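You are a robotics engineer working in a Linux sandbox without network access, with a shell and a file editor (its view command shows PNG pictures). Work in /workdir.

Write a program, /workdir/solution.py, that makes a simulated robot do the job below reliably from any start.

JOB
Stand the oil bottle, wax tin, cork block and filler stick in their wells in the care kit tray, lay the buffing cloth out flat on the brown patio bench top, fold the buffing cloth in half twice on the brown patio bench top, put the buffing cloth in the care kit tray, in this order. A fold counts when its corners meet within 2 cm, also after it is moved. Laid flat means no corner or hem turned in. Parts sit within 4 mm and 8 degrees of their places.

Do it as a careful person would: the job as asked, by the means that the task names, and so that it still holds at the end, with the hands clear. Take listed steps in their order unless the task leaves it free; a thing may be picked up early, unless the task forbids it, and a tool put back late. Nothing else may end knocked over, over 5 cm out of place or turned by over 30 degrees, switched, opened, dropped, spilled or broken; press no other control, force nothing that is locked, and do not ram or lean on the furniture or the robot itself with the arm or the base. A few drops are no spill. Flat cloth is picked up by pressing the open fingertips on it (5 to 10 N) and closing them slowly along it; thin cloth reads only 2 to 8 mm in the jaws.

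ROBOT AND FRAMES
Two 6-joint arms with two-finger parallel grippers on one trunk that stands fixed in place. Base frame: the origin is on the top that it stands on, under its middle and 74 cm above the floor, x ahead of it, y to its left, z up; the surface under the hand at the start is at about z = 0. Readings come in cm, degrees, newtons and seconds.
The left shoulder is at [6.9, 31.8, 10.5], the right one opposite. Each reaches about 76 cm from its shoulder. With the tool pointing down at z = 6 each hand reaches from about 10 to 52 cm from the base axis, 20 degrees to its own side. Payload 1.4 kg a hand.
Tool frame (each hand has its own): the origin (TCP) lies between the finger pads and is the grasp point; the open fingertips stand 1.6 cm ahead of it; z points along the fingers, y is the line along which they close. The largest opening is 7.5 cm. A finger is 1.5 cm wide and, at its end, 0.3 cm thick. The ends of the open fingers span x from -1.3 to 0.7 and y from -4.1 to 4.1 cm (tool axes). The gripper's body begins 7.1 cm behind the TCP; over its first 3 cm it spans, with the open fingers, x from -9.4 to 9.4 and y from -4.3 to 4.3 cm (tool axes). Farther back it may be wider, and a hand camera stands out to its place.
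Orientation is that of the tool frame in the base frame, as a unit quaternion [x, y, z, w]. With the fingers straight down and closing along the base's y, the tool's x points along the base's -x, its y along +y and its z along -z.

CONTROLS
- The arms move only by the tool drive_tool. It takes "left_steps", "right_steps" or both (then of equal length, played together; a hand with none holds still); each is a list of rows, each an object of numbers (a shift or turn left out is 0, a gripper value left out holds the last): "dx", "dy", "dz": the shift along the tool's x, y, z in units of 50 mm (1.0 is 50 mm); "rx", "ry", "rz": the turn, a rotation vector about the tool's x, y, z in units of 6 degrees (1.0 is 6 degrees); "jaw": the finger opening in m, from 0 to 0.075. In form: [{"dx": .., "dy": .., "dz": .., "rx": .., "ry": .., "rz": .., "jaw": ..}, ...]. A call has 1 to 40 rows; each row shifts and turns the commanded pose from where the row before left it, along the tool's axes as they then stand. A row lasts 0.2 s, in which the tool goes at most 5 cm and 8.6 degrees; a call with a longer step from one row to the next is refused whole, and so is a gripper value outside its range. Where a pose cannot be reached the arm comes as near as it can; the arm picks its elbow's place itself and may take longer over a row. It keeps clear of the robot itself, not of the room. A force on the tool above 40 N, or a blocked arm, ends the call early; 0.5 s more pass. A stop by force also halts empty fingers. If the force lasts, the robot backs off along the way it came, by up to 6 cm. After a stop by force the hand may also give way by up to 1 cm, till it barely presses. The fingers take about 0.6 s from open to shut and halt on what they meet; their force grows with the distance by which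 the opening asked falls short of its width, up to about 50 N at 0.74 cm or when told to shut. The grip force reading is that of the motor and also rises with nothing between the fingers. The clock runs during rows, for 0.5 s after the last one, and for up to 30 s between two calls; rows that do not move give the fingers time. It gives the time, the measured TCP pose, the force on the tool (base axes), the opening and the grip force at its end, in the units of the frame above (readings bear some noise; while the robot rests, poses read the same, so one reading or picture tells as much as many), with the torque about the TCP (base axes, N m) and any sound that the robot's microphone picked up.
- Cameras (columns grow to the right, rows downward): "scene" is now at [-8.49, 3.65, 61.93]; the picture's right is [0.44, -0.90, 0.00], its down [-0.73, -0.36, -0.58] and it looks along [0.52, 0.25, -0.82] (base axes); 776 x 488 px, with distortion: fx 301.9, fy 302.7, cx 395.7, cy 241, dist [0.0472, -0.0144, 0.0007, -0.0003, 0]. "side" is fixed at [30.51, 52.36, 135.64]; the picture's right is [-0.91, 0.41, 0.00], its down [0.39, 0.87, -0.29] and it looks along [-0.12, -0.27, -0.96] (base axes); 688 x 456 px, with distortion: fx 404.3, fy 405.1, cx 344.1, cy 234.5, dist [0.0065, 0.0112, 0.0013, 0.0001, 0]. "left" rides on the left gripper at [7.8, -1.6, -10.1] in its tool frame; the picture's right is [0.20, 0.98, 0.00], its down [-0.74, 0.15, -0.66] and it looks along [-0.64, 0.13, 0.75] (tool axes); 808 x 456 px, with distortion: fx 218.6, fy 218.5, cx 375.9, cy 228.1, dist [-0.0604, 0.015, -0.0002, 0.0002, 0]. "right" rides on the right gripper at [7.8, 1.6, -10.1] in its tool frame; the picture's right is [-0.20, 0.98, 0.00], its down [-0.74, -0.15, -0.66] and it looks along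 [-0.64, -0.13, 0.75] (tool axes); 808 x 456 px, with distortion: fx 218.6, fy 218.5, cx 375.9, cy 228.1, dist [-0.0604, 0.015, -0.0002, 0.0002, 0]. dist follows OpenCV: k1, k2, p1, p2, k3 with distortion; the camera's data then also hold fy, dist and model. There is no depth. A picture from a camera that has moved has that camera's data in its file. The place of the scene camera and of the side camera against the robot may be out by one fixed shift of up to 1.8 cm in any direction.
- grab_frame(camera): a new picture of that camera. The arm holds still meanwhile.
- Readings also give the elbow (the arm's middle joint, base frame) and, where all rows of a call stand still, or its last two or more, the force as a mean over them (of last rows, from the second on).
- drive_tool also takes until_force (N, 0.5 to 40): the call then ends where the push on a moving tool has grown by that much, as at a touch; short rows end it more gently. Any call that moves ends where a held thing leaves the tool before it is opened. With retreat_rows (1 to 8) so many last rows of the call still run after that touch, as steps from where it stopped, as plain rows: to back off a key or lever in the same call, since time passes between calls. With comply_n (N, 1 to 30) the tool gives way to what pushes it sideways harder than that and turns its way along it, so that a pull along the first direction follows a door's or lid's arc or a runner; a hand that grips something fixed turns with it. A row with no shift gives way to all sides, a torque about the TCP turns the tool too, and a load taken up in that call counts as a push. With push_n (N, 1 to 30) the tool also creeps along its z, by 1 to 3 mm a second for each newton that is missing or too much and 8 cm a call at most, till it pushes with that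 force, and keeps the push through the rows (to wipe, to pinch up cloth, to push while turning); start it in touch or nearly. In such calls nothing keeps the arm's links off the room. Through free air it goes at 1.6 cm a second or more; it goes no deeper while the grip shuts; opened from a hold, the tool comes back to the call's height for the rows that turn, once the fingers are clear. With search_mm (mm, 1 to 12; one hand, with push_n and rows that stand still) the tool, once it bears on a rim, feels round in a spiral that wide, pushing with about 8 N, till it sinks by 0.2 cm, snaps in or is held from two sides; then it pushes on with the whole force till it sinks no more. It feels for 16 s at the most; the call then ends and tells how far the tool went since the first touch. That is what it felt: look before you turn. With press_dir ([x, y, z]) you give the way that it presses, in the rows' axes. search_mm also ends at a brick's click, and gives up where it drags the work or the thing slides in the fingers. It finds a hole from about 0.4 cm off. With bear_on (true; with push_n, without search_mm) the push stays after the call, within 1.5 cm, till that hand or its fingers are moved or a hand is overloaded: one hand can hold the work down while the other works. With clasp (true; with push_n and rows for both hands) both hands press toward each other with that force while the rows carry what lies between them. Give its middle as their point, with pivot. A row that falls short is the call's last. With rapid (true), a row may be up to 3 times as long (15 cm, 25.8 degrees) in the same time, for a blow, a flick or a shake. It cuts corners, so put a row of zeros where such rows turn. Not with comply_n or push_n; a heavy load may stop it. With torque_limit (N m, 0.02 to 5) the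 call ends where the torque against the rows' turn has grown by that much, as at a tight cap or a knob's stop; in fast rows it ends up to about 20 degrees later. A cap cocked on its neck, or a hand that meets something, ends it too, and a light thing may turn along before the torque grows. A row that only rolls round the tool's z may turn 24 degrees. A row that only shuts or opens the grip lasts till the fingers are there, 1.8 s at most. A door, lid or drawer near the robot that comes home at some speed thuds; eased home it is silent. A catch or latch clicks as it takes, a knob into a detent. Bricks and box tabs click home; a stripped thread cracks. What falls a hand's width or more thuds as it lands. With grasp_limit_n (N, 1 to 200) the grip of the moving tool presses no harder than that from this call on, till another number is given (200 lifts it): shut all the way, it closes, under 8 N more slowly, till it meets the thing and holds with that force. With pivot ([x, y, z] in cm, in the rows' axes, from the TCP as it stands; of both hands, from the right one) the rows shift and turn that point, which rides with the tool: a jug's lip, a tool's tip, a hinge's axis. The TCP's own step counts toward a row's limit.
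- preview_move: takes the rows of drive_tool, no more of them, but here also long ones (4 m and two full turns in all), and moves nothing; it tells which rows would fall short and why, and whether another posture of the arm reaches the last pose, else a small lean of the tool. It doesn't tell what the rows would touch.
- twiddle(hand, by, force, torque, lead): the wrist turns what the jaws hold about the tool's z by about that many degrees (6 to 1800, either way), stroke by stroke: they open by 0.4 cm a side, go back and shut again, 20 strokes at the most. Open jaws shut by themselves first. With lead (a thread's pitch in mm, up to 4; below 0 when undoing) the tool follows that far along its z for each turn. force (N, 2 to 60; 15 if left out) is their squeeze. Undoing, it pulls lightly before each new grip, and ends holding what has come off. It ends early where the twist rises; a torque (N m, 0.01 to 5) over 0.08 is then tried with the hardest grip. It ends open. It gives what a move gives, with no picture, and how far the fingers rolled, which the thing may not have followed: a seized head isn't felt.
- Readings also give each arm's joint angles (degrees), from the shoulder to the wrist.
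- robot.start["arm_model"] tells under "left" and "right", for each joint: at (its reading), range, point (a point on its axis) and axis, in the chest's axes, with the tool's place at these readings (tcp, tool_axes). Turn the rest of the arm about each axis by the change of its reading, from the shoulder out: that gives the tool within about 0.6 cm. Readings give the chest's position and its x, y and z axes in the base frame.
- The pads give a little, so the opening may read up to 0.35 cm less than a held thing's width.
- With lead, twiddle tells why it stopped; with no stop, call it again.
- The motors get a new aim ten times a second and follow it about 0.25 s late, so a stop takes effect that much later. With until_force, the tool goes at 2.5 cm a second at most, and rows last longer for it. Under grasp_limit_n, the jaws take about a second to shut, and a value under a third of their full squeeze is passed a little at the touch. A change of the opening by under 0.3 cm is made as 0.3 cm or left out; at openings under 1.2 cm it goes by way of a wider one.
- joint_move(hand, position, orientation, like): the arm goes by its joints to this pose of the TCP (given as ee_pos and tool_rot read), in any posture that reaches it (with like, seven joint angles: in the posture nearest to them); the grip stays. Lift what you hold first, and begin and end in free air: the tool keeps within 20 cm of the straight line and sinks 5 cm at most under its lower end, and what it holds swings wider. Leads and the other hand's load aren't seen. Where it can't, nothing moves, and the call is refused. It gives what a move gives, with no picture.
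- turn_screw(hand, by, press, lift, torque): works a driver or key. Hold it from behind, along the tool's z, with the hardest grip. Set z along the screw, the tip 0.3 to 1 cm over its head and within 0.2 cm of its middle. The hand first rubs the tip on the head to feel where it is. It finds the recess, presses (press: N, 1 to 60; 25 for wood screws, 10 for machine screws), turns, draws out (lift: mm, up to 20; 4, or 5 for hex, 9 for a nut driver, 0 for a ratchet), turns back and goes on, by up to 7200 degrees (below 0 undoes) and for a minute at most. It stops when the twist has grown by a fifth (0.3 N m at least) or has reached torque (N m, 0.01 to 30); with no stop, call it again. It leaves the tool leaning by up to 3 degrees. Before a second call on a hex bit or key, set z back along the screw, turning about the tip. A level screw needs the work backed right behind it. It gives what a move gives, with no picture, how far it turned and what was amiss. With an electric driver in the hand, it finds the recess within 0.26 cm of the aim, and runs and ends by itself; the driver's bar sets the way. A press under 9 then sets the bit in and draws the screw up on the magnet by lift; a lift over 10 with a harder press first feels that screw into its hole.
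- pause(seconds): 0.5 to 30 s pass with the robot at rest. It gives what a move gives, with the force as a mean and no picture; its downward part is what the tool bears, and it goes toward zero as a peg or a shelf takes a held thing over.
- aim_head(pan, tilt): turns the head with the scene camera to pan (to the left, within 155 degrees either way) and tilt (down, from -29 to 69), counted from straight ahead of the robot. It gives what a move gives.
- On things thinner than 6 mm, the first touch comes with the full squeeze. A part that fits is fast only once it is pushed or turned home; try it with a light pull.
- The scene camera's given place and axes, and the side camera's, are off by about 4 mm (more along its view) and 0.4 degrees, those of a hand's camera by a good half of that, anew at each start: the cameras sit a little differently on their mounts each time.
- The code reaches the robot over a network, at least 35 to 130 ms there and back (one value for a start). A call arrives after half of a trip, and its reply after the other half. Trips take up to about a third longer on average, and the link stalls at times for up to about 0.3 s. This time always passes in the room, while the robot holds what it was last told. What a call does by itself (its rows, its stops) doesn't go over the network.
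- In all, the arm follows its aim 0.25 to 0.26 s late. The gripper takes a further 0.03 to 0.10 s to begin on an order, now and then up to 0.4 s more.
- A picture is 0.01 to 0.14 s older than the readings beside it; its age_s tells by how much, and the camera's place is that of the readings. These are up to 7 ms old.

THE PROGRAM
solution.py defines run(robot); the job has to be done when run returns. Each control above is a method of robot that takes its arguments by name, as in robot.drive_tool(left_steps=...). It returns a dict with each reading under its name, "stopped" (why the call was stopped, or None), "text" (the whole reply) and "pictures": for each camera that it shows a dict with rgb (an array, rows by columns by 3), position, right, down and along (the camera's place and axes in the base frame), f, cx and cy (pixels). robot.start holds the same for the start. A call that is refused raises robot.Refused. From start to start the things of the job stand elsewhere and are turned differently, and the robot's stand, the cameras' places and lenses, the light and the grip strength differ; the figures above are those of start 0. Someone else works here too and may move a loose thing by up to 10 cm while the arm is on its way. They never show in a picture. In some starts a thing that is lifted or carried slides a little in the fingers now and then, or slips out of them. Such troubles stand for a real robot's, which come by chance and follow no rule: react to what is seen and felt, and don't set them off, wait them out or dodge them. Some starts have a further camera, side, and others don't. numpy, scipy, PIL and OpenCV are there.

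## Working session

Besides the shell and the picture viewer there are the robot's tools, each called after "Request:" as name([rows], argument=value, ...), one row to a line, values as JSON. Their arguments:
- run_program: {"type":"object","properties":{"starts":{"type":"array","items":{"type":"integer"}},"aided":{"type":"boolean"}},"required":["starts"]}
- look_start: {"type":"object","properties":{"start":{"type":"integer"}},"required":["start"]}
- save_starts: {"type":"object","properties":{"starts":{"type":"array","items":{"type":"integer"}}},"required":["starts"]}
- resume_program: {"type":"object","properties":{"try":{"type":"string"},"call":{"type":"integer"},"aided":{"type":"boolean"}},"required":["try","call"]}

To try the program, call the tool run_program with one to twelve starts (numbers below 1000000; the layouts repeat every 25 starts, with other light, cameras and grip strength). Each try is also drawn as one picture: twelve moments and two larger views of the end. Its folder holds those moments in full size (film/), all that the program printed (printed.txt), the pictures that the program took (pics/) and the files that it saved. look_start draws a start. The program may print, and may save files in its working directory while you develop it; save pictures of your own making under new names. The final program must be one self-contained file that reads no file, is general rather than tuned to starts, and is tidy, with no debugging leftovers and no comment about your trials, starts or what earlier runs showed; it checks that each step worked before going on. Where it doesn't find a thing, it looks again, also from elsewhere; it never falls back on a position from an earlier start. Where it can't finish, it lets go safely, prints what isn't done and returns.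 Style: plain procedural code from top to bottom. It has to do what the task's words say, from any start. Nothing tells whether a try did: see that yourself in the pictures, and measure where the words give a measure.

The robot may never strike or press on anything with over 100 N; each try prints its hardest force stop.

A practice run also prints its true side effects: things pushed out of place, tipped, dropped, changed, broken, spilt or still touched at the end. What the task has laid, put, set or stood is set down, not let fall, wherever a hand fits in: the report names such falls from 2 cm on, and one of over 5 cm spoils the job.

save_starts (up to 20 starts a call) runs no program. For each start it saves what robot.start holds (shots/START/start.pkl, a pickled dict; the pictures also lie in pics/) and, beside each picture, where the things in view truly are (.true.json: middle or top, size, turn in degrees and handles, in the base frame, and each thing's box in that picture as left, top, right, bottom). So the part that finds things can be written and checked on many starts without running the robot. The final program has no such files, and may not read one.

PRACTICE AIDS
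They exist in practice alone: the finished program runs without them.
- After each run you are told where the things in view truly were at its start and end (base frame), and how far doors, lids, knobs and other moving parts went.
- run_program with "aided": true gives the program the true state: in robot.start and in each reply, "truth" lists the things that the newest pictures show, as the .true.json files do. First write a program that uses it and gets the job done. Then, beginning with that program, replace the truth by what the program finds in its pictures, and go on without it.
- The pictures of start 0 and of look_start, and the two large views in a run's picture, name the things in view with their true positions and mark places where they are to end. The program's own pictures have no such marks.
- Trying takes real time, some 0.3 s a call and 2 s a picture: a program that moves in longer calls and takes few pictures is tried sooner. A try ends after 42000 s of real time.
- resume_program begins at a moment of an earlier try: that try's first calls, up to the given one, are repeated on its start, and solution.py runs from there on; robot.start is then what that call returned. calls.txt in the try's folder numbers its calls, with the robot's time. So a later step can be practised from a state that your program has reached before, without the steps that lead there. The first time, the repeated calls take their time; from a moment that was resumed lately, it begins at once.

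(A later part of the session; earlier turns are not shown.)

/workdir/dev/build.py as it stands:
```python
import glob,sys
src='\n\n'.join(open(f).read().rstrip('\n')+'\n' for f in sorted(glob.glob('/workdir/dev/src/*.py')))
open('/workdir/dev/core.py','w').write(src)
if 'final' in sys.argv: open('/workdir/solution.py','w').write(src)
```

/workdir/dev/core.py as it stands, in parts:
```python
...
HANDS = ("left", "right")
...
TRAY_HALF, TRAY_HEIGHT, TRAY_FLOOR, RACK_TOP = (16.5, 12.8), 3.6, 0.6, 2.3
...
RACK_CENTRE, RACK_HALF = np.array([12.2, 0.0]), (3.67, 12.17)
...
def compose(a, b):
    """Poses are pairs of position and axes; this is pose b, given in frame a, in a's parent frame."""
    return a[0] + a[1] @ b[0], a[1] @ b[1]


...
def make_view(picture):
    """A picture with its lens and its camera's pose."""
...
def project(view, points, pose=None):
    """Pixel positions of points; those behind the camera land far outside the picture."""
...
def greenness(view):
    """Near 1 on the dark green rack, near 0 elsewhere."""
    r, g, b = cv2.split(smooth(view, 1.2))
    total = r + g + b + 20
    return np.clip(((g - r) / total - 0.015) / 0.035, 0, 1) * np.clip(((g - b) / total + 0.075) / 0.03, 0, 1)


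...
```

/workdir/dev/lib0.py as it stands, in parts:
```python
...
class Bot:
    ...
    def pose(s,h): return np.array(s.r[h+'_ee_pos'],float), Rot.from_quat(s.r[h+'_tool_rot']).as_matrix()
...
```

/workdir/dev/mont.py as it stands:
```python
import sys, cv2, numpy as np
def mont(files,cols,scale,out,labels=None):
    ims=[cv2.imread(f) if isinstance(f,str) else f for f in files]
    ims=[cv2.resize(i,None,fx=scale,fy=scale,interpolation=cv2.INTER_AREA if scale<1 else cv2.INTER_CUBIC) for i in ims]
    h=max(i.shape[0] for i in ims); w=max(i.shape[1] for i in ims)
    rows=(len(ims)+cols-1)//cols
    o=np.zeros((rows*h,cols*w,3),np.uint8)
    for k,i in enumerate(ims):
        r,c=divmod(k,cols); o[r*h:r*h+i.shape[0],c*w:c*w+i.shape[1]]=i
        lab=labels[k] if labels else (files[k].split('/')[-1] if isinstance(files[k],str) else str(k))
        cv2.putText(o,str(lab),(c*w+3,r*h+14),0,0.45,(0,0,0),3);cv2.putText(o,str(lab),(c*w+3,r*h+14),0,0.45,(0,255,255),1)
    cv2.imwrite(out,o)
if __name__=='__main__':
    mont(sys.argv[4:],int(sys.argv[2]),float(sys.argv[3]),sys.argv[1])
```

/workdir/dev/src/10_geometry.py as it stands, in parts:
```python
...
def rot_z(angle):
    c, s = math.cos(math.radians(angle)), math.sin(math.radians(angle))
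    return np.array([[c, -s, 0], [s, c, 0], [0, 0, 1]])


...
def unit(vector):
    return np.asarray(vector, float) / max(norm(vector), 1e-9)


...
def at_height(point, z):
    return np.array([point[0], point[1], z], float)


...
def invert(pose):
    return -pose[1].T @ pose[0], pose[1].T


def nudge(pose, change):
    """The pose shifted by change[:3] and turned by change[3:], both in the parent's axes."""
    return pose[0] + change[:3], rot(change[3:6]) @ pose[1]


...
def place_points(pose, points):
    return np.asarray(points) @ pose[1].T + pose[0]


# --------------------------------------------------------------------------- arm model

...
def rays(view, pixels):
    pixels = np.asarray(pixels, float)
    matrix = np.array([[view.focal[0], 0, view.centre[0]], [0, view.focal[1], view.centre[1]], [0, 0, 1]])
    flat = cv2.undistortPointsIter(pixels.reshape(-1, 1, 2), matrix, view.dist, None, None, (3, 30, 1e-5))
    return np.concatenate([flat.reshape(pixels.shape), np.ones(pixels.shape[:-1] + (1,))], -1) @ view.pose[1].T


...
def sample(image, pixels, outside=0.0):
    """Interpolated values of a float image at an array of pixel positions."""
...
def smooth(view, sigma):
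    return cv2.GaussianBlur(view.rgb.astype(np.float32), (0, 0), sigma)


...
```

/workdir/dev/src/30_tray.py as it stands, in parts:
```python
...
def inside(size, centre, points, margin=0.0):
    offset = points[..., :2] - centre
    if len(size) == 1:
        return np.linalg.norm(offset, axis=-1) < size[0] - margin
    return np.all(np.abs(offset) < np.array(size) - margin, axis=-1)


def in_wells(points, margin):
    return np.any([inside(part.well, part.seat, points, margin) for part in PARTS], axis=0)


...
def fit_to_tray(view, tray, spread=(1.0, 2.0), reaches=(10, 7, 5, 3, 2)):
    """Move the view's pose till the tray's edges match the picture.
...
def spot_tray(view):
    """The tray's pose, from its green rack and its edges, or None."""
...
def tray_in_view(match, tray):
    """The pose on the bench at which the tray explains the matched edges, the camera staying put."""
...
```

```bash
cd /workdir; cat dev/src/30_tray.py; cat dev/t8.py; cat dev/lib0.py; cat solution.py
```

```text
# --------------------------------------------------------------------------- the tray


def outline(size, centre=(0.0, 0.0), spacing=0.45):
    """Points and outward normals round a circle (size is a radius) or a rectangle (two half sides)."""
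    if len(size) == 1:
        angles = np.linspace(0, 2 * np.pi, max(16, int(2 * np.pi * size[0] / spacing)), endpoint=False)
        normals = np.c_[np.cos(angles), np.sin(angles)]
        return centre + normals * size[0], normals
    points, normals = [], []
    for normal in np.array([(1, 0), (0, 1), (-1, 0), (0, -1)], float):
        half = abs(normal[::-1] @ size) - 0.25
        for t in np.linspace(-half, half, int(2 * half / spacing) + 2):
            points.append(centre + normal * size + t * normal[::-1])
            normals.append(normal)
    return np.array(points), np.array(normals)


def inside(size, centre, points, margin=0.0):
    offset = points[..., :2] - centre
    if len(size) == 1:
        return np.linalg.norm(offset, axis=-1) < size[0] - margin
    return np.all(np.abs(offset) < np.array(size) - margin, axis=-1)


def in_wells(points, margin):
    return np.any([inside(part.well, part.seat, points, margin) for part in PARTS], axis=0)


def tray_edges(eye):
    """The tray's edges as seen from a point in its own frame: points, normals and brightness steps."""
    groups = [("outer", TRAY_HEIGHT, 1, *outline(TRAY_HALF, spacing=0.7)),
              ("bay", TRAY_HEIGHT, -1, *outline(BAY_HALF, BAY_CENTRE, 0.7)),
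              ("rack", TRAY_HEIGHT, -1, *outline(RACK_HALF, RACK_CENTRE, 0.6))]
    for part in PARTS:
        groups += [(kind, z, -1, *outline(part.well, part.seat)) for kind, z in (("lip", RACK_TOP), ("foot", TRAY_FLOOR))]
    kinds = np.concatenate([[kind] * len(xy) for kind, _, _, xy, _ in groups])
    points = np.concatenate([np.c_[xy, np.full(len(xy), z)] for _, z, _, xy, _ in groups])
    normals = np.concatenate([np.c_[n * way, np.zeros(len(n))] for _, _, way, _, n in groups])

    def sight_at(z):
        return eye + (points - eye) * ((z - eye[2]) / (points[:, 2] - eye[2]))[:, None]

    slant = ((eye - points) * normals).sum(1) / (eye[2] - points[:, 2])
    three_pixels = np.linalg.norm(points - eye, axis=1) / 75
    wall_shows = slant * (RACK_TOP - TRAY_FLOOR) > three_pixels
    over_rim = inside(RACK_HALF, RACK_CENTRE, sight_at(TRAY_HEIGHT), 0.2)
    signs = np.zeros(len(points))
    signs[(kinds == "outer") | (kinds == "rack")] = -1
    signs[(kinds == "bay") & (slant * (TRAY_HEIGHT - TRAY_FLOOR) > three_pixels)] = -1
    signs[(kinds == "lip") & over_rim & wall_shows] = -1
    signs[(kinds == "lip") & over_rim & (slant < 0) & in_wells(sight_at(TRAY_FLOOR), 0.15)] = 1
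    signs[(kinds == "foot") & over_rim & wall_shows & in_wells(sight_at(RACK_TOP), 0.15)] = 1
    return points, normals, signs


def greenness(view):
    """Near 1 on the dark green rack, near 0 elsewhere."""
    r, g, b = cv2.split(smooth(view, 1.2))
    total = r + g + b + 20
    return np.clip(((g - r) / total - 0.015) / 0.035, 0, 1) * np.clip(((g - b) / total + 0.075) / 0.03, 0, 1)


def rack_pattern(eye):
    """Points on the tray that look green (weight 1) or don't (weight -1) from a point in its frame."""
    grid = np.mgrid[5:19.5:0.6, -15.5:15.6:0.6].reshape(2, -1).T
    points = np.c_[grid, np.full(len(grid), RACK_TOP)]
    at_rim = eye + (points - eye) * (TRAY_HEIGHT - eye[2]) / (RACK_TOP - eye[2])
    green = inside(RACK_HALF, RACK_CENTRE, points) & inside(RACK_HALF, RACK_CENTRE, at_rim) & ~in_wells(points, 0)
    return points, np.where(green, 1.0, -1.0)


def aim_at_rack(view, tray, reach):
    """Turn the view's pose so that the rack's pattern falls on the green in the picture."""
    points, weights = rack_pattern(place_points(invert(tray), view.pose[0]))
    pixels = project(view, place_points(tray, points))
    green = cv2.GaussianBlur(greenness(view) * ~view.hidden, (0, 0), 2)
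    shifts = np.mgrid[-reach:reach + 1:3, -reach:reach + 1:3].reshape(2, -1).T
    best = shifts[np.argmax(sample(green, pixels + shifts[:, None]) @ weights)]
    middle = np.clip(np.median(pixels[weights > 0], axis=0), 0, view.rgb.shape[1::-1])
    seen, expected = unit(rays(view, middle + best)), unit(rays(view, middle))
    view.pose = nudge(view.pose, np.r_[0, 0, 0, np.degrees(np.cross(seen, expected))])


def fit_to_tray(view, tray, spread=(1.0, 2.0), reaches=(10, 7, 5, 3, 2)):
    """Move the view's pose till the tray's edges match the picture.

    spread is how far (cm, degrees) the pose may be out. Gives the matches, or None if too few agree.
    """
    grey = smooth(view, 0.7).mean(2)
    first, change, weights = view.pose, np.zeros(6), 1 / np.repeat(spread, 3)
    for reach in reaches:
        points, normals, signs = tray_edges(place_points(invert(tray), view.pose[0]))
        world, normals = place_points(tray, points), normals @ tray[1].T
        found, pixels, across = find_edges(view, grey, world, np.cross(normals, UP), normals, signs, reach)
        if len(found) < 40:
            return None

        def misfit(x):
            return np.r_[((project(view, world[found], nudge(first, x)) - pixels) * across).sum(1), x * weights]

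        fit = least_squares(misfit, change, loss="cauchy", f_scale=reach / 5, max_nfev=15)
        change, view.pose = fit.x, nudge(first, fit.x)
    agree = np.abs(fit.fun[:-6]) < 0.8
    expected = np.count_nonzero((signs != 0) & visible(view, project(view, world)))
    if agree.sum() < max(60, 0.5 * expected):
        return None
    return SimpleNamespace(view=view, points=points[found][agree], pixels=pixels[agree], across=across[agree])


def spot_tray(view):
    """The tray's pose, from its green rack and its edges, or None."""
    mask = cv2.morphologyEx((greenness(view) > 0.5).astype(np.uint8), cv2.MORPH_CLOSE, np.ones((5, 5)))
    contours = cv2.findContours(mask, cv2.RETR_EXTERNAL, cv2.CHAIN_APPROX_NONE)[0]
    seen_from = view.pose
    for contour in sorted(contours, key=cv2.contourArea, reverse=True)[:6]:
        view.pose = seen_from
        centre, sides, angle = cv2.minAreaRect(on_plane(view, contour[:, 0], RACK_TOP)[:, :2].astype(np.float32))
        if not (17 < max(sides) < 29 and 4 < min(sides) < 11):
            continue
        for turn in (0, 180):
            axes = rot_z(wrap(angle + (90 if sides[0] > sides[1] else 0), 180) + turn)
            tray = (at_height(centre, 0) - axes @ at_height(RACK_CENTRE, 0), axes)
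            view.pose = seen_from
            match = fit_to_tray(view, tray, (1.0, 1.0), (6, 4, 3, 2))
            view.pose = seen_from
            if match:
                return tray_in_view(match, tray)
    return None


def tray_in_view(match, tray):
    """The pose on the bench at which the tray explains the matched edges, the camera staying put."""
    def moved(x):
        return nudge(tray, np.array([x[0], x[1], 0, 0, 0, x[2]]))

    def misfit(x):
        return ((project(match.view, place_points(moved(x), match.points)) - match.pixels) * match.across).sum(1)

    return moved(least_squares(misfit, np.zeros(3), loss="soft_l1").x)
from core import *
import pickle,time
from mont import mont
np.set_printoptions(precision=2,suppress=True,linewidth=170)
# fingers by stereo between the two hand cameras
d=pickle.load(open('../shots/0/start.pkl','rb'))
V={}
for h in HANDS:
    v=make_view(d['pictures'][h]); v.pose=compose(invert((np.array(d[h+'_ee_pos']),Rotation.from_quat(d[h+'_tool_rot']).as_matrix())),v.pose); V[h]=v
ims=[cv2.resize(np.clip((V[h].rgb[170:456,170:570,::-1]/255.)**.5*255,0,255).astype(np.uint8),None,fx=2.3,fy=2.3,interpolation=cv2.INTER_CUBIC) for h in HANDS]
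mont(ims,2,1,'m1.png')
for s in range(25):
    d=pickle.load(open(f'../shots/{s}/start.pkl','rb')); v=make_view(d['pictures']['scene']); t=time.time(); T=spot_tray(v)
    print(s,None if T is None else (T[0][:2],round(heading(T[1][:,0]),1)),round(time.time()-t,2),end=' | ')
import numpy as np, time, pickle, cv2
from scipy.spatial.transform import Rotation as Rot
np.set_printoptions(precision=2,suppress=True,linewidth=170)
BASE={'left':np.array([6,30,10.5]),'right':np.array([6,-30,10.5])}
DOWN=np.diag([-1.,1,-1])
FORE=np.hypot(24.5,6); FANG=np.arctan2(6,24.5)
def rx(a): return Rot.from_euler('x',a,degrees=True).as_matrix()
def ry(a): return Rot.from_euler('y',a,degrees=True).as_matrix()
def rz(a): return Rot.from_euler('z',a,degrees=True).as_matrix()
# q: pan, shoulder, elbow, pitch, side, roll ; all zero = upper arm up, forearm level, tool down
def fk(h,q):
    A=rz(q[0]); p=BASE[h]+A@[2,0,0]
    A=A@ry(q[1]); p=p+A@[0,0,26.4]
    A=A@ry(q[2]); p=p+A@[24.5,0,6]
    A=A@ry(q[3]); p=p+A@[0,0,-7.4]
    A=A@rx(q[4])@rz(q[5]); p=p+A@[-4.4,0,-16.63]
    return p,A@DOWN
def myq(h,ja):
    s=-1 if h=='left' else 1
    return np.array([s*ja[0],ja[1],ja[3]-90,ja[4]-90,-s*(ja[5]-90),-s*ja[6]])
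LO=np.array([-148,-88,-88,-178,-88,-118.]);HI=np.array([148,118,85,-2,88,118.])
def ik(h,p,R):
    w=p-4.4*R[:,0]-16.63*R[:,2]-BASE[h]
    q0=np.degrees(np.arctan2(w[1],w[0]))
    th,q4,q5=Rot.from_matrix(rz(-q0)@R@DOWN).as_euler('YXZ',degrees=True)
    r=np.hypot(w[0],w[1])-2+7.4*np.sin(np.radians(th)); z=w[2]+7.4*np.cos(np.radians(th))
    d=np.hypot(r,z); c=(d*d-26.4**2-FORE**2)/(2*26.4*FORE)
    if abs(c)>1: return None
    b=np.arccos(c)
    q1=np.degrees(np.arctan2(r,z)-np.arctan2(FORE*np.sin(b),26.4+FORE*c))
    q2=np.degrees(b+FANG)-90
    return np.array([q0,q1,q2,th-q1-q2,q4,q5])
def ok(h,p,R,m=2):
    q=ik(h,np.asarray(p,float),R)
    return q is not None and np.all(q>LO+m) and np.all(q<HI-m) and q[2]>-66
def att(yaw,pitch=0,roll=0): return rz(yaw)@ry(-pitch)@rx(roll)@DOWN
def bearing(h,p): return np.degrees(np.arctan2(p[1]-BASE[h][1],p[0]-BASE[h][0]))
def rv(R): return Rot.from_matrix(R).as_rotvec(degrees=True)
def vr(v): return Rot.from_rotvec(v,degrees=True).as_matrix()
class Bot:
    def __init__(s,robot):
        s.robot=robot; s.r=robot.start; s.cmd={h:s.pose(h) for h in BASE}; s.log=[]; s.T0=time.time()
    def pose(s,h): return np.array(s.r[h+'_ee_pos'],float), Rot.from_quat(s.r[h+'_tool_rot']).as_matrix()
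    def q(s,h): return myq(h,s.r[h+'_joint angles'])
    def rows(s,h,path,jaw=None):
        p0,R0=s.cmd[h]; out=[]
        for p,R in path:
            d=R0.T@(p-p0)/5; w=rv(R0.T@R)/6
            row=dict(dx=d[0],dy=d[1],dz=d[2],rx=w[0],ry=w[1],rz=w[2])
            if jaw is not None: row['jaw']=jaw/100
            out.append({k:float(v) for k,v in row.items()}); p0,R0=p,R
        s.cmd[h]=(p0,R0)
        return out
    def linepath(s,h,p,R,step=3,turn=6,start=None):
        p0,R0=start or s.cmd[h]; p=np.asarray(p,float); w=rv(R0.T@R)
        n=int(max(1,np.ceil(np.linalg.norm(p-p0)/step),np.ceil(np.linalg.norm(w)/turn)))
        return [(p0+(p-p0)*t,R0@vr(w*t)) for t in np.arange(1,n+1)/n]
    def jpath(s,h,p,R,step=3.5,turn=7):
        qa=ik(h,*s.cmd[h]); qb=ik(h,np.asarray(p,float),R)
        for n in range(1,200):
            path=[fk(h,qa+(qb-qa)*t) for t in np.arange(0,n+1)/n]
            if all(np.linalg.norm(a[0]-b[0])<step and np.linalg.norm(rv(a[1].T@b[1]))<turn for a,b in zip(path,path[1:])): return path[1:]
    def play(s,h,path,jaw=None,**kw):
        rows=s.rows(h,path,jaw)
        for i in range(0,len(rows),40):
            s.r=s.robot.drive_tool(**{h+'_steps':rows[i:i+40]},**kw)
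            if s.r['stopped']: print('STOP',s.r['stopped']); break
    def line(s,h,p,R,step=3,jaw=None,**kw): s.play(h,s.linepath(h,p,R,step),jaw,**kw)
    def go(s,h,p,R,jaw=None):
        assert ok(h,p,R,0),(p,ik(h,np.asarray(p,float),R))
        s.play(h,s.jpath(h,p,R),jaw)
    def show(s,tag,h):
        p,R=s.pose(h); pc,Rc=s.cmd[h]
        print(tag,h,'t',s.r['time'],'p',p,'dp',p-pc,'dR',rv(R@Rc.T),'dq',ik(h,p,R)-ik(h,pc,Rc),'F',s.r[h+'_force'],'w',s.r[h+'_width'],'rt',round(time.time()-s.T0))
    def grab(s,cam,tag=''):
        r=s.robot.grab_frame(camera=cam); pic=r['pictures'][cam]
        s.log.append(dict(tag=tag,cam=cam,pic=pic,r={k:v for k,v in s.r.items() if k!='pictures'},cmd=dict(s.cmd),truth=r.get('truth')))
        return pic
    def save(s): pickle.dump(s.log,open('log.pkl','wb'))
def cloth(b,tag='',cam='side'):
    b.grab(cam,tag)
    for t in b.log[-1]['truth'] or []:
        if t['name']=='buffing cloth':
            print('CLOTH',tag,t['own_corners'],t['lies_open'],t['top_z'],{k:v for k,v in t.items() if k not in('name','own_corners','lies_open','top_z','corners','box')}); return np.array(t['own_corners'])
def pinch(b,h,xy,R,w=4.0,push=7,z0=0.0):
    tip=np.array([xy[0],xy[1],z0]); p=tip-R@[-.3,0,1.6]
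    b.go(h,p+[0,0,5],R,jaw=w); b.line(h,p+[0,0,1.0],R,step=1.5); b.show('near',h)
    d=[float(v) for v in R.T@[0,0,-1]]
    b.r=b.robot.drive_tool(**{h+'_steps':[{}]*5},push_n=push,press_dir=d); b.show('press',h)
    b.r=b.robot.drive_tool(**{h+'_steps':[{'jaw':float(j)/100} for j in np.linspace(w,0,10)]+[{'jaw':0}]*2},push_n=push,press_dir=d); b.show('pinch',h)
    print(b.r['text'].split('chest')[0][-400:] if b.r['stopped'] else '')
    b.cmd[h]=(b.pose(h)[0],R)
def pinch(b,h,xy,R,w=4.0,push=7,z0=0.0,n=6,pics=False):
    tip=np.array([xy[0],xy[1],z0]); p=tip-R@[-.3,0,1.6]
    b.go(h,p+[0,0,5],R,jaw=w); b.line(h,p+[0,0,0.5],R,step=1.5); b.show('near',h)
    d=[float(v) for v in R.T@[0,0,-1]]
    b.r=b.robot.drive_tool(**{h+'_steps':[{}]*5},push_n=push,press_dir=d); b.show('press',h); print('T',b.r[h+'_wrist_torque'])
    if pics: b.grab(h)
    js=np.linspace(w,0,n+1)[1:]
    for part in ([js[:n//2],js[n//2:]] if pics else [js]):
        b.r=b.robot.drive_tool(**{h+'_steps':[{'jaw':float(j)/100,'dx':1e-3*(-1)**k} for k,j in enumerate(part)]+[{}]*2},push_n=push,press_dir=d); b.show('pinch',h); print('T',b.r[h+'_wrist_torque'],b.r[h+'_gripper_force'])
        if pics: b.grab(h)
    b.cmd[h]=(b.pose(h)[0]-[0,0,1.5],R)
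def jm(b,h,p,R):
    b.r=b.robot.joint_move(hand=h,position=[float(v) for v in p],orientation=[float(v) for v in Rot.from_matrix(R).as_quat()]); b.cmd[h]=(np.array(p,float),R)
def pinch(b,h,xy,R,w=4.5,push=7,z0=0.0,js=None,pics=False):
    tip=np.array([xy[0],xy[1],z0]); p=tip-R@[-.3,0,1.6]
    b.go(h,p+[0,0,5],R,jaw=w); b.line(h,p+[0,0,-0.3],R,step=1.8)
    d=[float(v) for v in R.T@[0,0,-1]]
    b.r=b.robot.drive_tool(**{h+'_steps':[{}]*4},push_n=push,press_dir=d); b.show('press',h)
    if pics: b.grab(h)
    js=js or [w*.77,w*.54,1.3,0]
    b.r=b.robot.drive_tool(**{h+'_steps':[{'jaw':float(j)/100} for j in js]},push_n=push,press_dir=d); b.show('pinch',h); print('grip',b.r[h+'_gripper_force'])
    if pics: b.grab(h)
    b.cmd[h]=(np.r_[p[:2],b.pose(h)[0][2]-1.5],R)
    b.line(h,p+[0,0,4],R,step=2); b.show('lift',h)
def pol(h,r,a,z): return BASE[h]*[1,1,0]+[r*np.cos(np.radians(a)),r*np.sin(np.radians(a)),z]
def auto(h,p,roll=0,lo=0):
    p=np.asarray(p,float)
    for pit in np.arange(lo,100,2.5):
        R=rz(bearing(h,p))@ry(-pit)@rz(roll)@DOWN
        if ok(h,p,R,5): return R
    raise Exception(('unreach',p))
def via(b,h,pts,step=2.5,roll=0):
    path=[];cur=b.cmd[h]
    for p in pts:
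        R=auto(h,p,roll); path+=b.linepath(h,p,R,step,start=cur); cur=path[-1]
    b.play(h,path)
import sys; sys.path.insert(0,'/workdir/dev')
from lib0 import *
def run(robot):
    b=Bot(robot)
    tray=[t for t in b.r['truth'] if t['name']=='care kit tray']
    T=np.array(tray[0]['centre'] if 'centre' in tray[0] else np.array(tray[0]['top'])+[3.9,0,0])*[1,1,0]
    for h in BASE:
        p,R=b.pose(h); b.line(h,p+[0,0,2.5],R@vr([0,0,0])); 
        p=p+[0,0,12]; b.line(h,p,auto(h,p))
    b.go('left',pol('left',30,60,24),att(60,25)); b.go('right',pol('right',30,-40,24),att(-40,25))
    b.r=robot.aim_head(pan=15,tilt=48); b.grab('scene','survey')
    h='left'
    for p,dy,pit,ro in [((0,4,20),0,20,0),((12,-4,19),0,25,0),((-8,-8,17),40,10,0),((8,8,19),-40,20,0),((2,-14,20),60,25,0),((14,0,22),0,40,0),((-4,0,17),0,10,20),((6,-6,18),-70,20,-15)]:
        p=T+p; R=rz(bearing(h,p))@ry(-pit)@rx(ro)@rz(dy)@DOWN
        if not ok(h,p,R): print('no',p,dy,pit); continue
        b.go(h,p,R); b.r=robot.pause(seconds=.5); b.grab(h,'cal')
    p=T+[8,0,15]; b.go(h,p,auto(h,p))
    q0=ik(h,*b.cmd[h]); fr=[]
    rng=np.random.default_rng(0); q=q0.copy()
    for k in range(40):
        q=q+rng.choice([-1,1],6)*rng.uniform(0.1,2.2,6)*[.6,.8,1,1,1,2]-0.25*(q-q0)
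        b.play(h,[fk(h,q)]); a=b.r
        if k%4==0: b.r=robot.pause(seconds=.7)
        fr.append((q,ik(h,np.array(a[h+'_ee_pos']),Rot.from_quat(a[h+'_tool_rot']).as_matrix()),ik(h,*b.pose(h)),b.q(h)))
    pickle.dump(fr,open('fr.pkl','wb'))
    b.go('left',pol('left',30,60,24),att(60,25))
    h='right'
    for p,dy,pit,ro in [((0,-14,22),0,35,0),((-10,-14,20),0,20,0),((-4,-22,18),30,15,0),((6,-20,20),50,25,0),((-12,-8,22),-40,30,0),((0,-32,14),70,5,0),((-12,-28,14),20,10,0),((8,-30,14),80,10,0)]:
        p=T+p; R=rz(bearing(h,p))@ry(-pit)@rx(ro)@rz(dy)@DOWN
        if not ok(h,p,R): print('no',p,dy,pit); continue
        b.go(h,p,R); b.r=robot.pause(seconds=.5); b.grab(h,'cal')
    b.log.append(dict(tag='start',T=T,start={k:v for k,v in robot.start.items()},cam=None))
    b.save()
```

```bash
cd /workdir/dev; cat > t9.py <<'E'
from core import *
import pickle,time
from mont import mont
ims=[]
for s in (3,6,12,15,17,18,20,21,23,24,0,1):
    d=pickle.load(open(f'../shots/{s}/start.pkl','rb')); v=make_view(d['pictures']['scene'])
    g=greenness(v)
    px=project(v,np.array([[44,15,2.]]))[0].astype(int)
    x0=np.clip(px[0]-130,0,v.rgb.shape[1]-260); y0=np.clip(px[1]-60,0,v.rgb.shape[0]-150)
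    a=v.rgb[y0:y0+150,x0:x0+260,::-1]; b=np.repeat((g[y0:y0+150,x0:x0+260,None]*255).astype(np.uint8),3,2)
    ims.append(np.hstack([a,b]))
mont(ims,3,1,'m1.png')
E
python3 t9.py; cat mont.py; python3 - <<'E'
import pickle
d=pickle.load(open('/workdir/shots/0/start.pkl','rb'))
print({k:v for k,v in d['pictures']['left'].items() if k!='rgb'})
print(d.keys())
E
```

```text
import sys, cv2, numpy as np
def mont(files,cols,scale,out,labels=None):
    ims=[cv2.imread(f) if isinstance(f,str) else f for f in files]
    ims=[cv2.resize(i,None,fx=scale,fy=scale,interpolation=cv2.INTER_AREA if scale<1 else cv2.INTER_CUBIC) for i in ims]
    h=max(i.shape[0] for i in ims); w=max(i.shape[1] for i in ims)
    rows=(len(ims)+cols-1)//cols
    o=np.zeros((rows*h,cols*w,3),np.uint8)
    for k,i in enumerate(ims):
        r,c=divmod(k,cols); o[r*h:r*h+i.shape[0],c*w:c*w+i.shape[1]]=i
        lab=labels[k] if labels else (files[k].split('/')[-1] if isinstance(files[k],str) else str(k))
        cv2.putText(o,str(lab),(c*w+3,r*h+14),0,0.45,(0,0,0),3);cv2.putText(o,str(lab),(c*w+3,r*h+14),0,0.45,(0,255,255),1)
    cv2.imwrite(out,o)
if __name__=='__main__':
    mont(sys.argv[4:],int(sys.argv[2]),float(sys.argv[3]),sys.argv[1])
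{'position': array([10.89, 61.31, 20.8 ]), 'right': array([-0.2203,  0.9754,  0.0047]), 'down': array([0.7432, 0.1647, 0.6485]), 'along': array([ 0.6317,  0.1464, -0.7613]), 'f': 218.6, 'cx': 375.9, 'cy': 228.1, 'fy': 218.5, 'dist': array([-0.0604,  0.015 , -0.0002,  0.0002,  0.    ]), 'model': 'radial', 'age_s': 0.03}
dict_keys(['stopped', 'text', 'time', 'left_ee_pos', 'left_tool_rot', 'left_force', 'left_wrist_torque', 'left_width', 'left_gripper_force', 'left_joint angles', 'left_elbow', 'right_ee_pos', 'right_tool_rot', 'right_force', 'right_wrist_torque', 'right_width', 'right_gripper_force', 'right_joint angles', 'right_elbow', 'chest position', 'chest axes', 'head pan, tilt', 'pictures', 'arm_model'])
```

View /workdir/dev/m1.png

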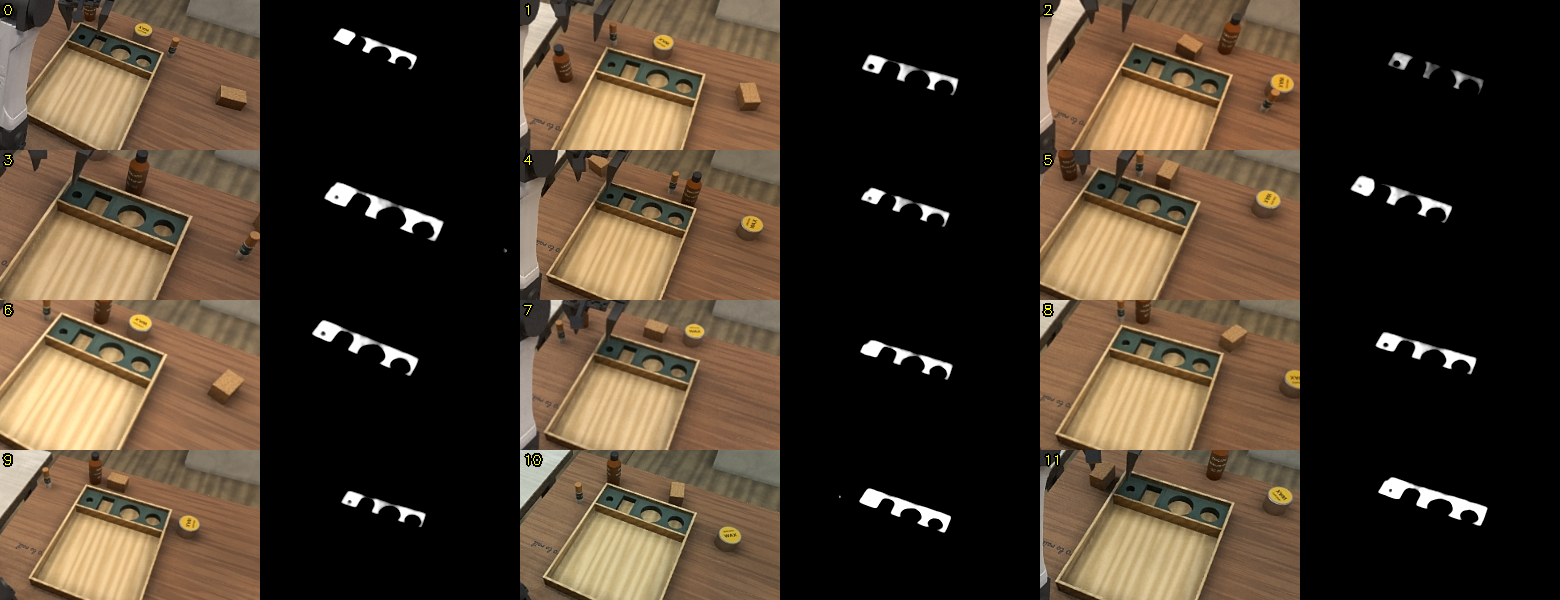

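```bash
cd /workdir/dev; python3 - <<'E'
import re
s=open('src/30_tray.py').read()
a=s.index('def greenness'); b=s.index('def fit_to_tray')
s=s[:a]+'''def greenness(view):
    """How much greener than red each pixel is: high on the rack, low on wood, whatever the light."""
    r, g, _ = cv2.split(smooth(view, 1.2))
    return np.log((g + 12) / (r + 12))


def looks_green(points, eye):
    """Which points at the height of the rack's top show its green to an eye, all in the tray's frame."""
    at_rim = eye + (points - eye) * (TRAY_HEIGHT - eye[2]) / (RACK_TOP - eye[2])
    return inside(RACK_HALF, RACK_CENTRE, points) & inside(RACK_HALF, RACK_CENTRE, at_rim) & ~in_wells(points, 0)


def aim_at_rack(view, tray, reach):
    """Turn the view's pose so that the rack's pattern falls on the green in the picture."""
    points = grid_points((5, 19.5), (-15.5, 15.5), 0.6, RACK_TOP).reshape(-1, 3)
    green = looks_green(points, place_points(invert(tray), view.pose[0]))
    pixels = project(view, place_points(tray, points))
    image = greenness(view)
    image = np.clip(image - np.median(image), -0.1, 0.4) * ~view.hidden
    shifts = np.mgrid[-reach:reach + 1:3, -reach:reach + 1:3].reshape(2, -1).T
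    scores = sample(cv2.GaussianBlur(image, (0, 0), 2), pixels + shifts[:, None]) @ (green - green.mean())
    middle = np.clip(np.median(pixels[green], axis=0), 0, view.rgb.shape[1::-1])
    seen, expected = unit(rays(view, middle + shifts[np.argmax(scores)])), unit(rays(view, middle))
    view.pose = nudge(view.pose, np.r_[0, 0, 0, np.degrees(np.cross(seen, expected))])


'''+s[b:]
a=s.index('def spot_tray'); b=s.index('def tray_in_view')
s=s[:a]+'''def spot_tray(view):
    """The tray's pose, from its green rack and its edges, or None."""
    ground = grid_points((-10, 80), (-80, 80), 0.5, RACK_TOP)
    image = greenness(view)
    plan = sample(image, project(view, ground), float(np.median(image)))
    patch = grid_points((-14, 14), (-14, 14), 0.5, RACK_TOP)
    guesses = []
    for yaw in range(-180, 180, 4):
        points = patch @ rot_z(yaw) + at_height(RACK_CENTRE, 0)
        pattern = looks_green(points, at_height(RACK_CENTRE, 100)).astype(np.float32)
        near = inside(np.add(RACK_HALF, 1.8), RACK_CENTRE, points)
        scores = cv2.filter2D(plan, -1, (pattern - pattern[near].mean()) * near)
        guesses.append((scores.max(), yaw, ground.reshape(-1, 3)[scores.argmax()]))
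    seen_from = view.pose
    for _, yaw, centre in sorted(guesses, key=lambda guess: -guess[0])[:10]:
        tray = (at_height(centre, 0) - rot_z(yaw) @ at_height(RACK_CENTRE, 0), rot_z(yaw))
        match = fit_to_tray(view, tray, (1.0, 1.0), (6, 4, 3, 2))
        view.pose = seen_from
        if match:
            return tray_in_view(match, tray)
    return None


'''+s[b:]
open('src/30_tray.py','w').write(s)
s=open('src/10_geometry.py').read()
s=s.replace('''# --------------------------------------------------------------------------- arm model''','''def grid_points(xs, ys, cell, z=0.0):
    """A level grid of points; x grows with the rows and y with the columns."""
    x, y = np.mgrid[xs[0]:xs[1] + cell / 2:cell, ys[0]:ys[1] + cell / 2:cell]
    return np.stack([x, y, np.full(x.shape, float(z))], -1)


# --------------------------------------------------------------------------- arm model''')
open('src/10_geometry.py','w').write(s)
E
python3 build.py; python3 t8.py
```

```text
0 (array([30.7 , 16.67]), 0.2) 0.43 | 1 (array([33.78, 15.85]), -0.1) 0.43 | 2 (array([31.97, 18.27]), 0.0) 0.44 | 3 (array([33.3 , 20.84]), -0.1) 0.43 | 4 (array([34.22, 16.25]), 0.1) 0.42 | 5 (array([30.78, 17.59]), 0.3) 0.42 | 6 (array([26.89, 13.89]), 0.0) 0.42 | 7 (array([32.27, 16.03]), 0.2) 0.43 | 8 (array([27.14, 12.79]), -0.3) 0.43 | 9 (array([33.37, 18.45]), 0.4) 0.45 | 10 (array([31.23, 15.46]), 0.2) 0.42 | 11 (array([32.86, 13.13]), 0.3) 0.42 | 12 (array([28.06, 12.65]), -0.0) 0.42 | 13 (array([31.45, 16.03]), 0.1) 0.42 | 14 (array([30.6, 16.3]), -0.0) 0.44 | 15 (array([30.4, 16.5]), 0.1) 0.45 | 16 (array([31.28, 16.13]), 0.3) 0.44 | 17 (array([31.84, 16.93]), 0.1) 0.43 | 18 (array([31.35, 22.5 ]), -0.1) 0.44 | 19 (array([32.94, 18.66]), -0.5) 0.43 | 20 (array([31.6 , 21.67]), 0.0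) 0.43 | 21 (array([31.14, 16.33]), 0.1) 0.43 | 22 (array([31.5 , 18.05]), 0.1) 0.43 | 23 (array([32.73, 16.83]), 0.2) 0.44 | 24 (array([31.  , 17.23]), 0.5) 0.43 | 
```

```bash
cd /workdir/dev; cat > t10.py <<'E'
from core import *
import pickle
from mont import mont
ims=[]
for h in HANDS:
    st=[]
    for s in range(25):
        d=pickle.load(open(f'../shots/{s}/start.pkl','rb')); st.append(d['pictures'][h]['rgb'])
        if s<3: print(h,{k:d['pictures'][h][k] for k in('f','cx','cy')},st[-1].shape)
    m=np.mean(st,0); ims.append(np.clip((m[:,:,::-1]/255.)**.6*255,0,255).astype(np.uint8))
L=pickle.load(open('../runs/009_start21/log.pkl','rb'))
print([(l['tag'],l['cam']) for l in L])
mont(ims,2,1,'m1.png')
E
python3 t10.py
```

```text
left {'f': 218.6, 'cx': 375.9, 'cy': 228.1} (456, 808, 3)
left {'f': 218.6, 'cx': 375.9, 'cy': 228.1} (456, 808, 3)
left {'f': 218.6, 'cx': 375.9, 'cy': 228.1} (456, 808, 3)
right {'f': 218.6, 'cx': 375.9, 'cy': 228.1} (456, 808, 3)
right {'f': 218.6, 'cx': 375.9, 'cy': 228.1} (456, 808, 3)
right {'f': 218.6, 'cx': 375.9, 'cy': 228.1} (456, 808, 3)
[('start', 'side'), ('high', 'side'), ('', 'scene'), ('high', 'side'), ('', 'right'), ('laid', 'side'), ('', 'scene'), ('laid', 'side'), ('', 'right')]
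```

View /workdir/dev/m1.png

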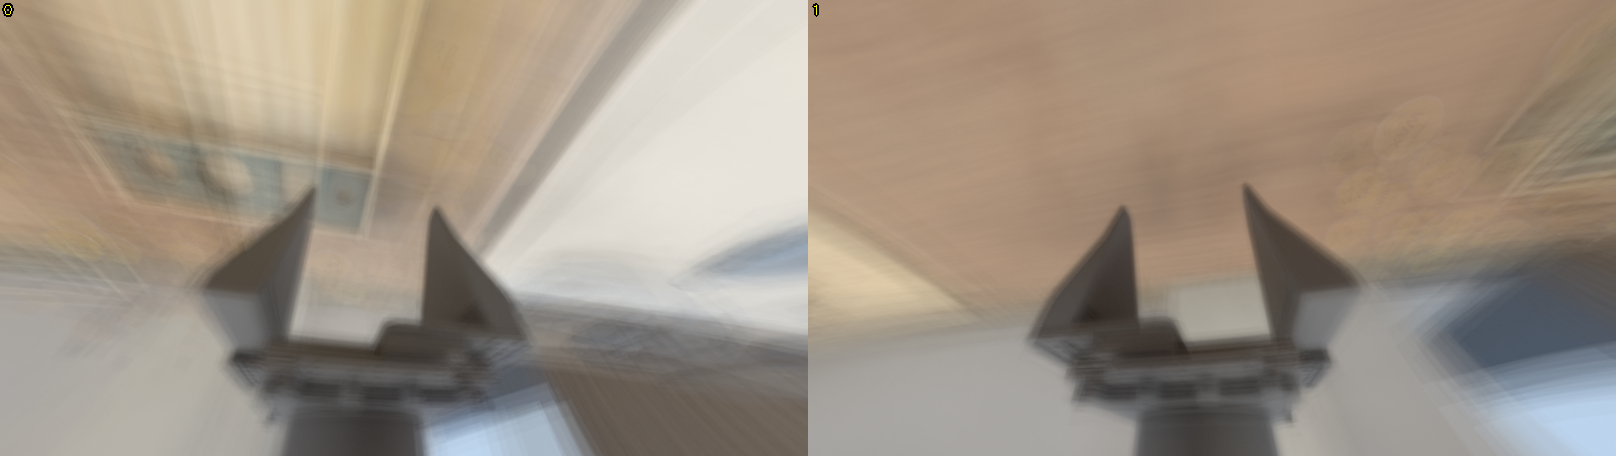

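```bash
cd /workdir/dev; cat > t10.py <<'E'
from core import *
import pickle
from mont import mont
np.set_printoptions(precision=2,suppress=True,linewidth=170)
d=pickle.load(open('../shots/0/start.pkl','rb'))
V={}
for h in HANDS:
    v=make_view(d['pictures'][h]); v.pose=compose(invert((np.array(d[h+'_ee_pos']),Rotation.from_quat(d[h+'_tool_rot']).as_matrix())),v.pose); V[h]=v; print(v.pose)
def tri(a,b):
    A=np.zeros((3,3));B=np.zeros(3)
    for h,p in zip(HANDS,(a,b)):
        r=unit(rays(V[h],np.array(p,float))); M=np.eye(3)-np.outer(r,r); A+=M;B+=M@V[h].pose[0]
    X=np.linalg.solve(A,B); return X,[project(V[h],X)-p for h,p in zip(HANDS,(a,b))]
for n,a,b in [('tipA',(314,186),(316,207)),('tipB',(436,207),(438,184)),('outA',(197,287),(222,338)),('outB',(527,338),(553,283))]: print(n,tri(a,b))
# mirrored: same camera sees the two fingers
for x in (-1.3,-.3,.7):
  print(x,[project(V['left'],np.array([x,y,1.6])) for y in (-4.1,-3.75,3.75,4.1)])
L=pickle.load(open('../runs/010_start8/log.pkl','rb'))
ims=[cv2.resize(np.clip((l['pic']['rgb'][170:400,170:570,::-1]/255.)**.5*255,0,255).astype(np.uint8),None,fx=2,fy=2,interpolation=cv2.INTER_CUBIC) for l in (L[1],L[-2])]
mont(ims,2,1,'m1.png')
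E
python3 t10.py; ls ../runs/010_start8 ../runs/010_start8/film
```

```text
(array([  7.9 ,  -1.59, -10.06]), array([[ 0.2 , -0.74, -0.64],
       [ 0.98,  0.15,  0.13],
       [-0.  , -0.66,  0.76]]))
(array([  7.77,   1.59, -10.12]), array([[-0.2 , -0.74, -0.64],
       [ 0.98, -0.15, -0.13],
       [-0.  , -0.66,  0.75]]))
tipA (array([ 0.5 , -3.93,  1.56]), [array([-0.15,  1.12]), array([-0.22, -1.03])])
tipB (array([0.54, 3.94, 1.59]), [array([-0.1 ,  0.45]), array([-0.05, -0.49])])
outA (array([ 0.96, -5.9 , -6.56]), [array([-1.04, 11.4 ]), array([-1.14, -9.39])])
outB (array([ 1.04,  5.76, -6.56]), [array([ 1.51, -7.96]), array([0.25, 9.88])])
-1.3 [array([310.77, 209.74]), array([316.09, 210.58]), array([423.64, 227.69]), array([428.3 , 228.43])]
-0.3 [array([310.95, 197.21]), array([316.51, 198.12]), array([428.64, 216.77]), array([433.48, 217.59])]
0.7 [array([311.18, 183.49]), array([317.  , 184.48]), array([434.06, 204.9 ]), array([439.08, 205.8 ])]
../runs/010_start8:
calls.txt
film
film.png
fr.pkl
log.pkl
pics
printed.txt
solution.py

../runs/010_start8/film:
00_0s.png
01_11s.png
02_24s.png
03_34s.png
04_45s.png
05_56s.png
06_61s.png
07_72s.png
08_83s.png
09_97s.png
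10_108s.png
11_120s.png
```

View /workdir/dev/m1.png

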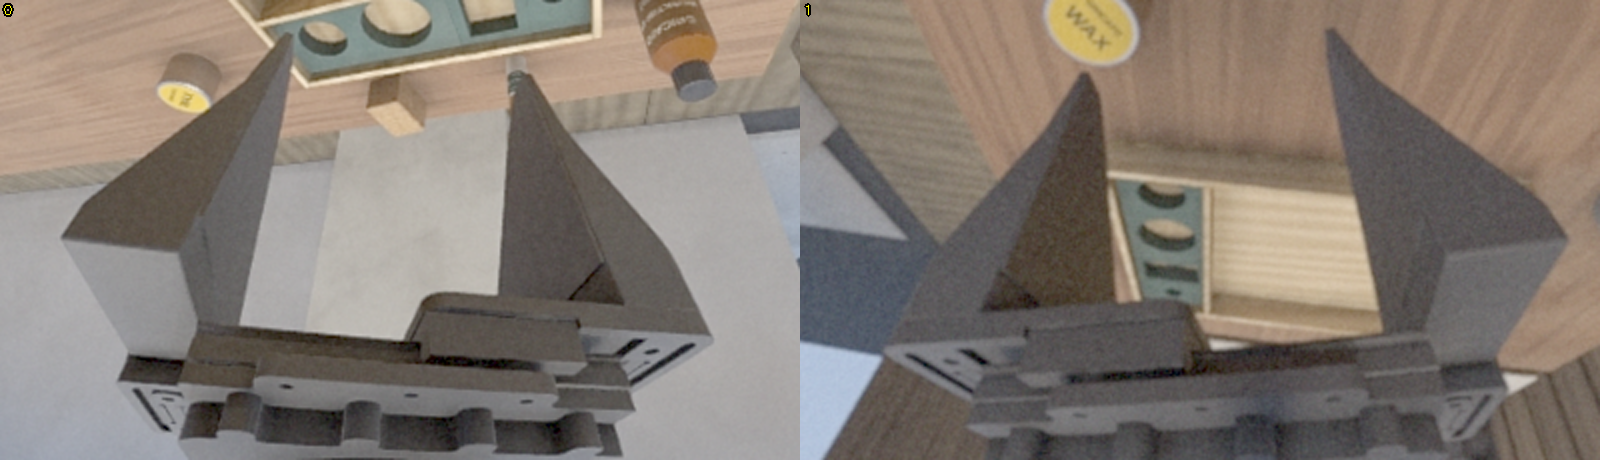

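```bash
cd /workdir/dev; cat > src/20_hand.py <<'E'
# --------------------------------------------------------------------------- the hand's shape


def box_corners(xs, ys, zs):
    return np.array([(x, y, z) for x in xs for y in ys for z in zs], float)


def finger_corners(side, opening):
    """The corners of a finger in the tool's frame: four at its tip, then four at its root."""
    inner = side * opening / 2
    return np.r_[box_corners((-1.2, 0.6), (inner, inner + side * 0.35), (1.6,)),
                 box_corners((-7.0, 1.6), (inner, inner + side * 2.3), (-5.7,))]


def hide_hand(view, mount, opening):
    """Mark the pixels that show the camera's own gripper."""
    body = box_corners((-9.4, 1.6), (-6.2, 6.2), (-5.9, -9.0))
    mask = np.zeros(view.hidden.shape, np.uint8)
    for corners in (finger_corners(1, opening), finger_corners(-1, opening), body):
        cv2.fillConvexPoly(mask, cv2.convexHull(project(view, corners, mount).astype(np.int32)), 1)
    view.hidden = cv2.dilate(mask, np.ones((17, 17))) > 0
    view.hidden[int(project(view, body, mount)[:, 1].min()) + 60:] = True
E
python3 build.py; cat >> t10.py <<'E'
for h,px,y in [('left',(289,338),-3.75),('left',(423,320),3.75),('left',(260,292),-3.75),('right',(331,320),-3.75),('right',(464,338),3.75),('right',(490,291),3.75)]:
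    r=rays(V[h],np.array(px,float)); print(h,px,V[h].pose[0]+r*(y-V[h].pose[0][1])/r[1])
ims=[]
for l in (L[1],L[-2]):
    v=make_view(l['pic']); hide_hand(v,V[l['cam']].pose,7.5); im=np.clip((v.rgb[:,:,::-1]/255.)**.5*255,0,255).astype(np.uint8).copy()
    cv2.drawContours(im,cv2.findContours(v.hidden.astype(np.uint8),0,1)[0],-1,(0,0,255),1)
    for s in (1,-1):
        cv2.polylines(im,[cv2.convexHull(project(v,finger_corners(s,7.5),V[l['cam']].pose).astype(np.int32))],True,(0,255,0),1)
    ims.append(im[120:,100:660])
mont(ims,2,1.2,'m1.png')
E
python3 t10.py | tail -6
```

```text
left (289, 338) [-4.71 -3.75 -5.3 ]
left (423, 320) [-3.99  3.75 -3.87]
left (260, 292) [ 1.97 -3.75 -6.65]
right (331, 320) [-4.37 -3.75 -3.82]
right (464, 338) [-4.72  3.75 -5.43]
right (490, 291) [ 1.67  3.75 -6.58]
```

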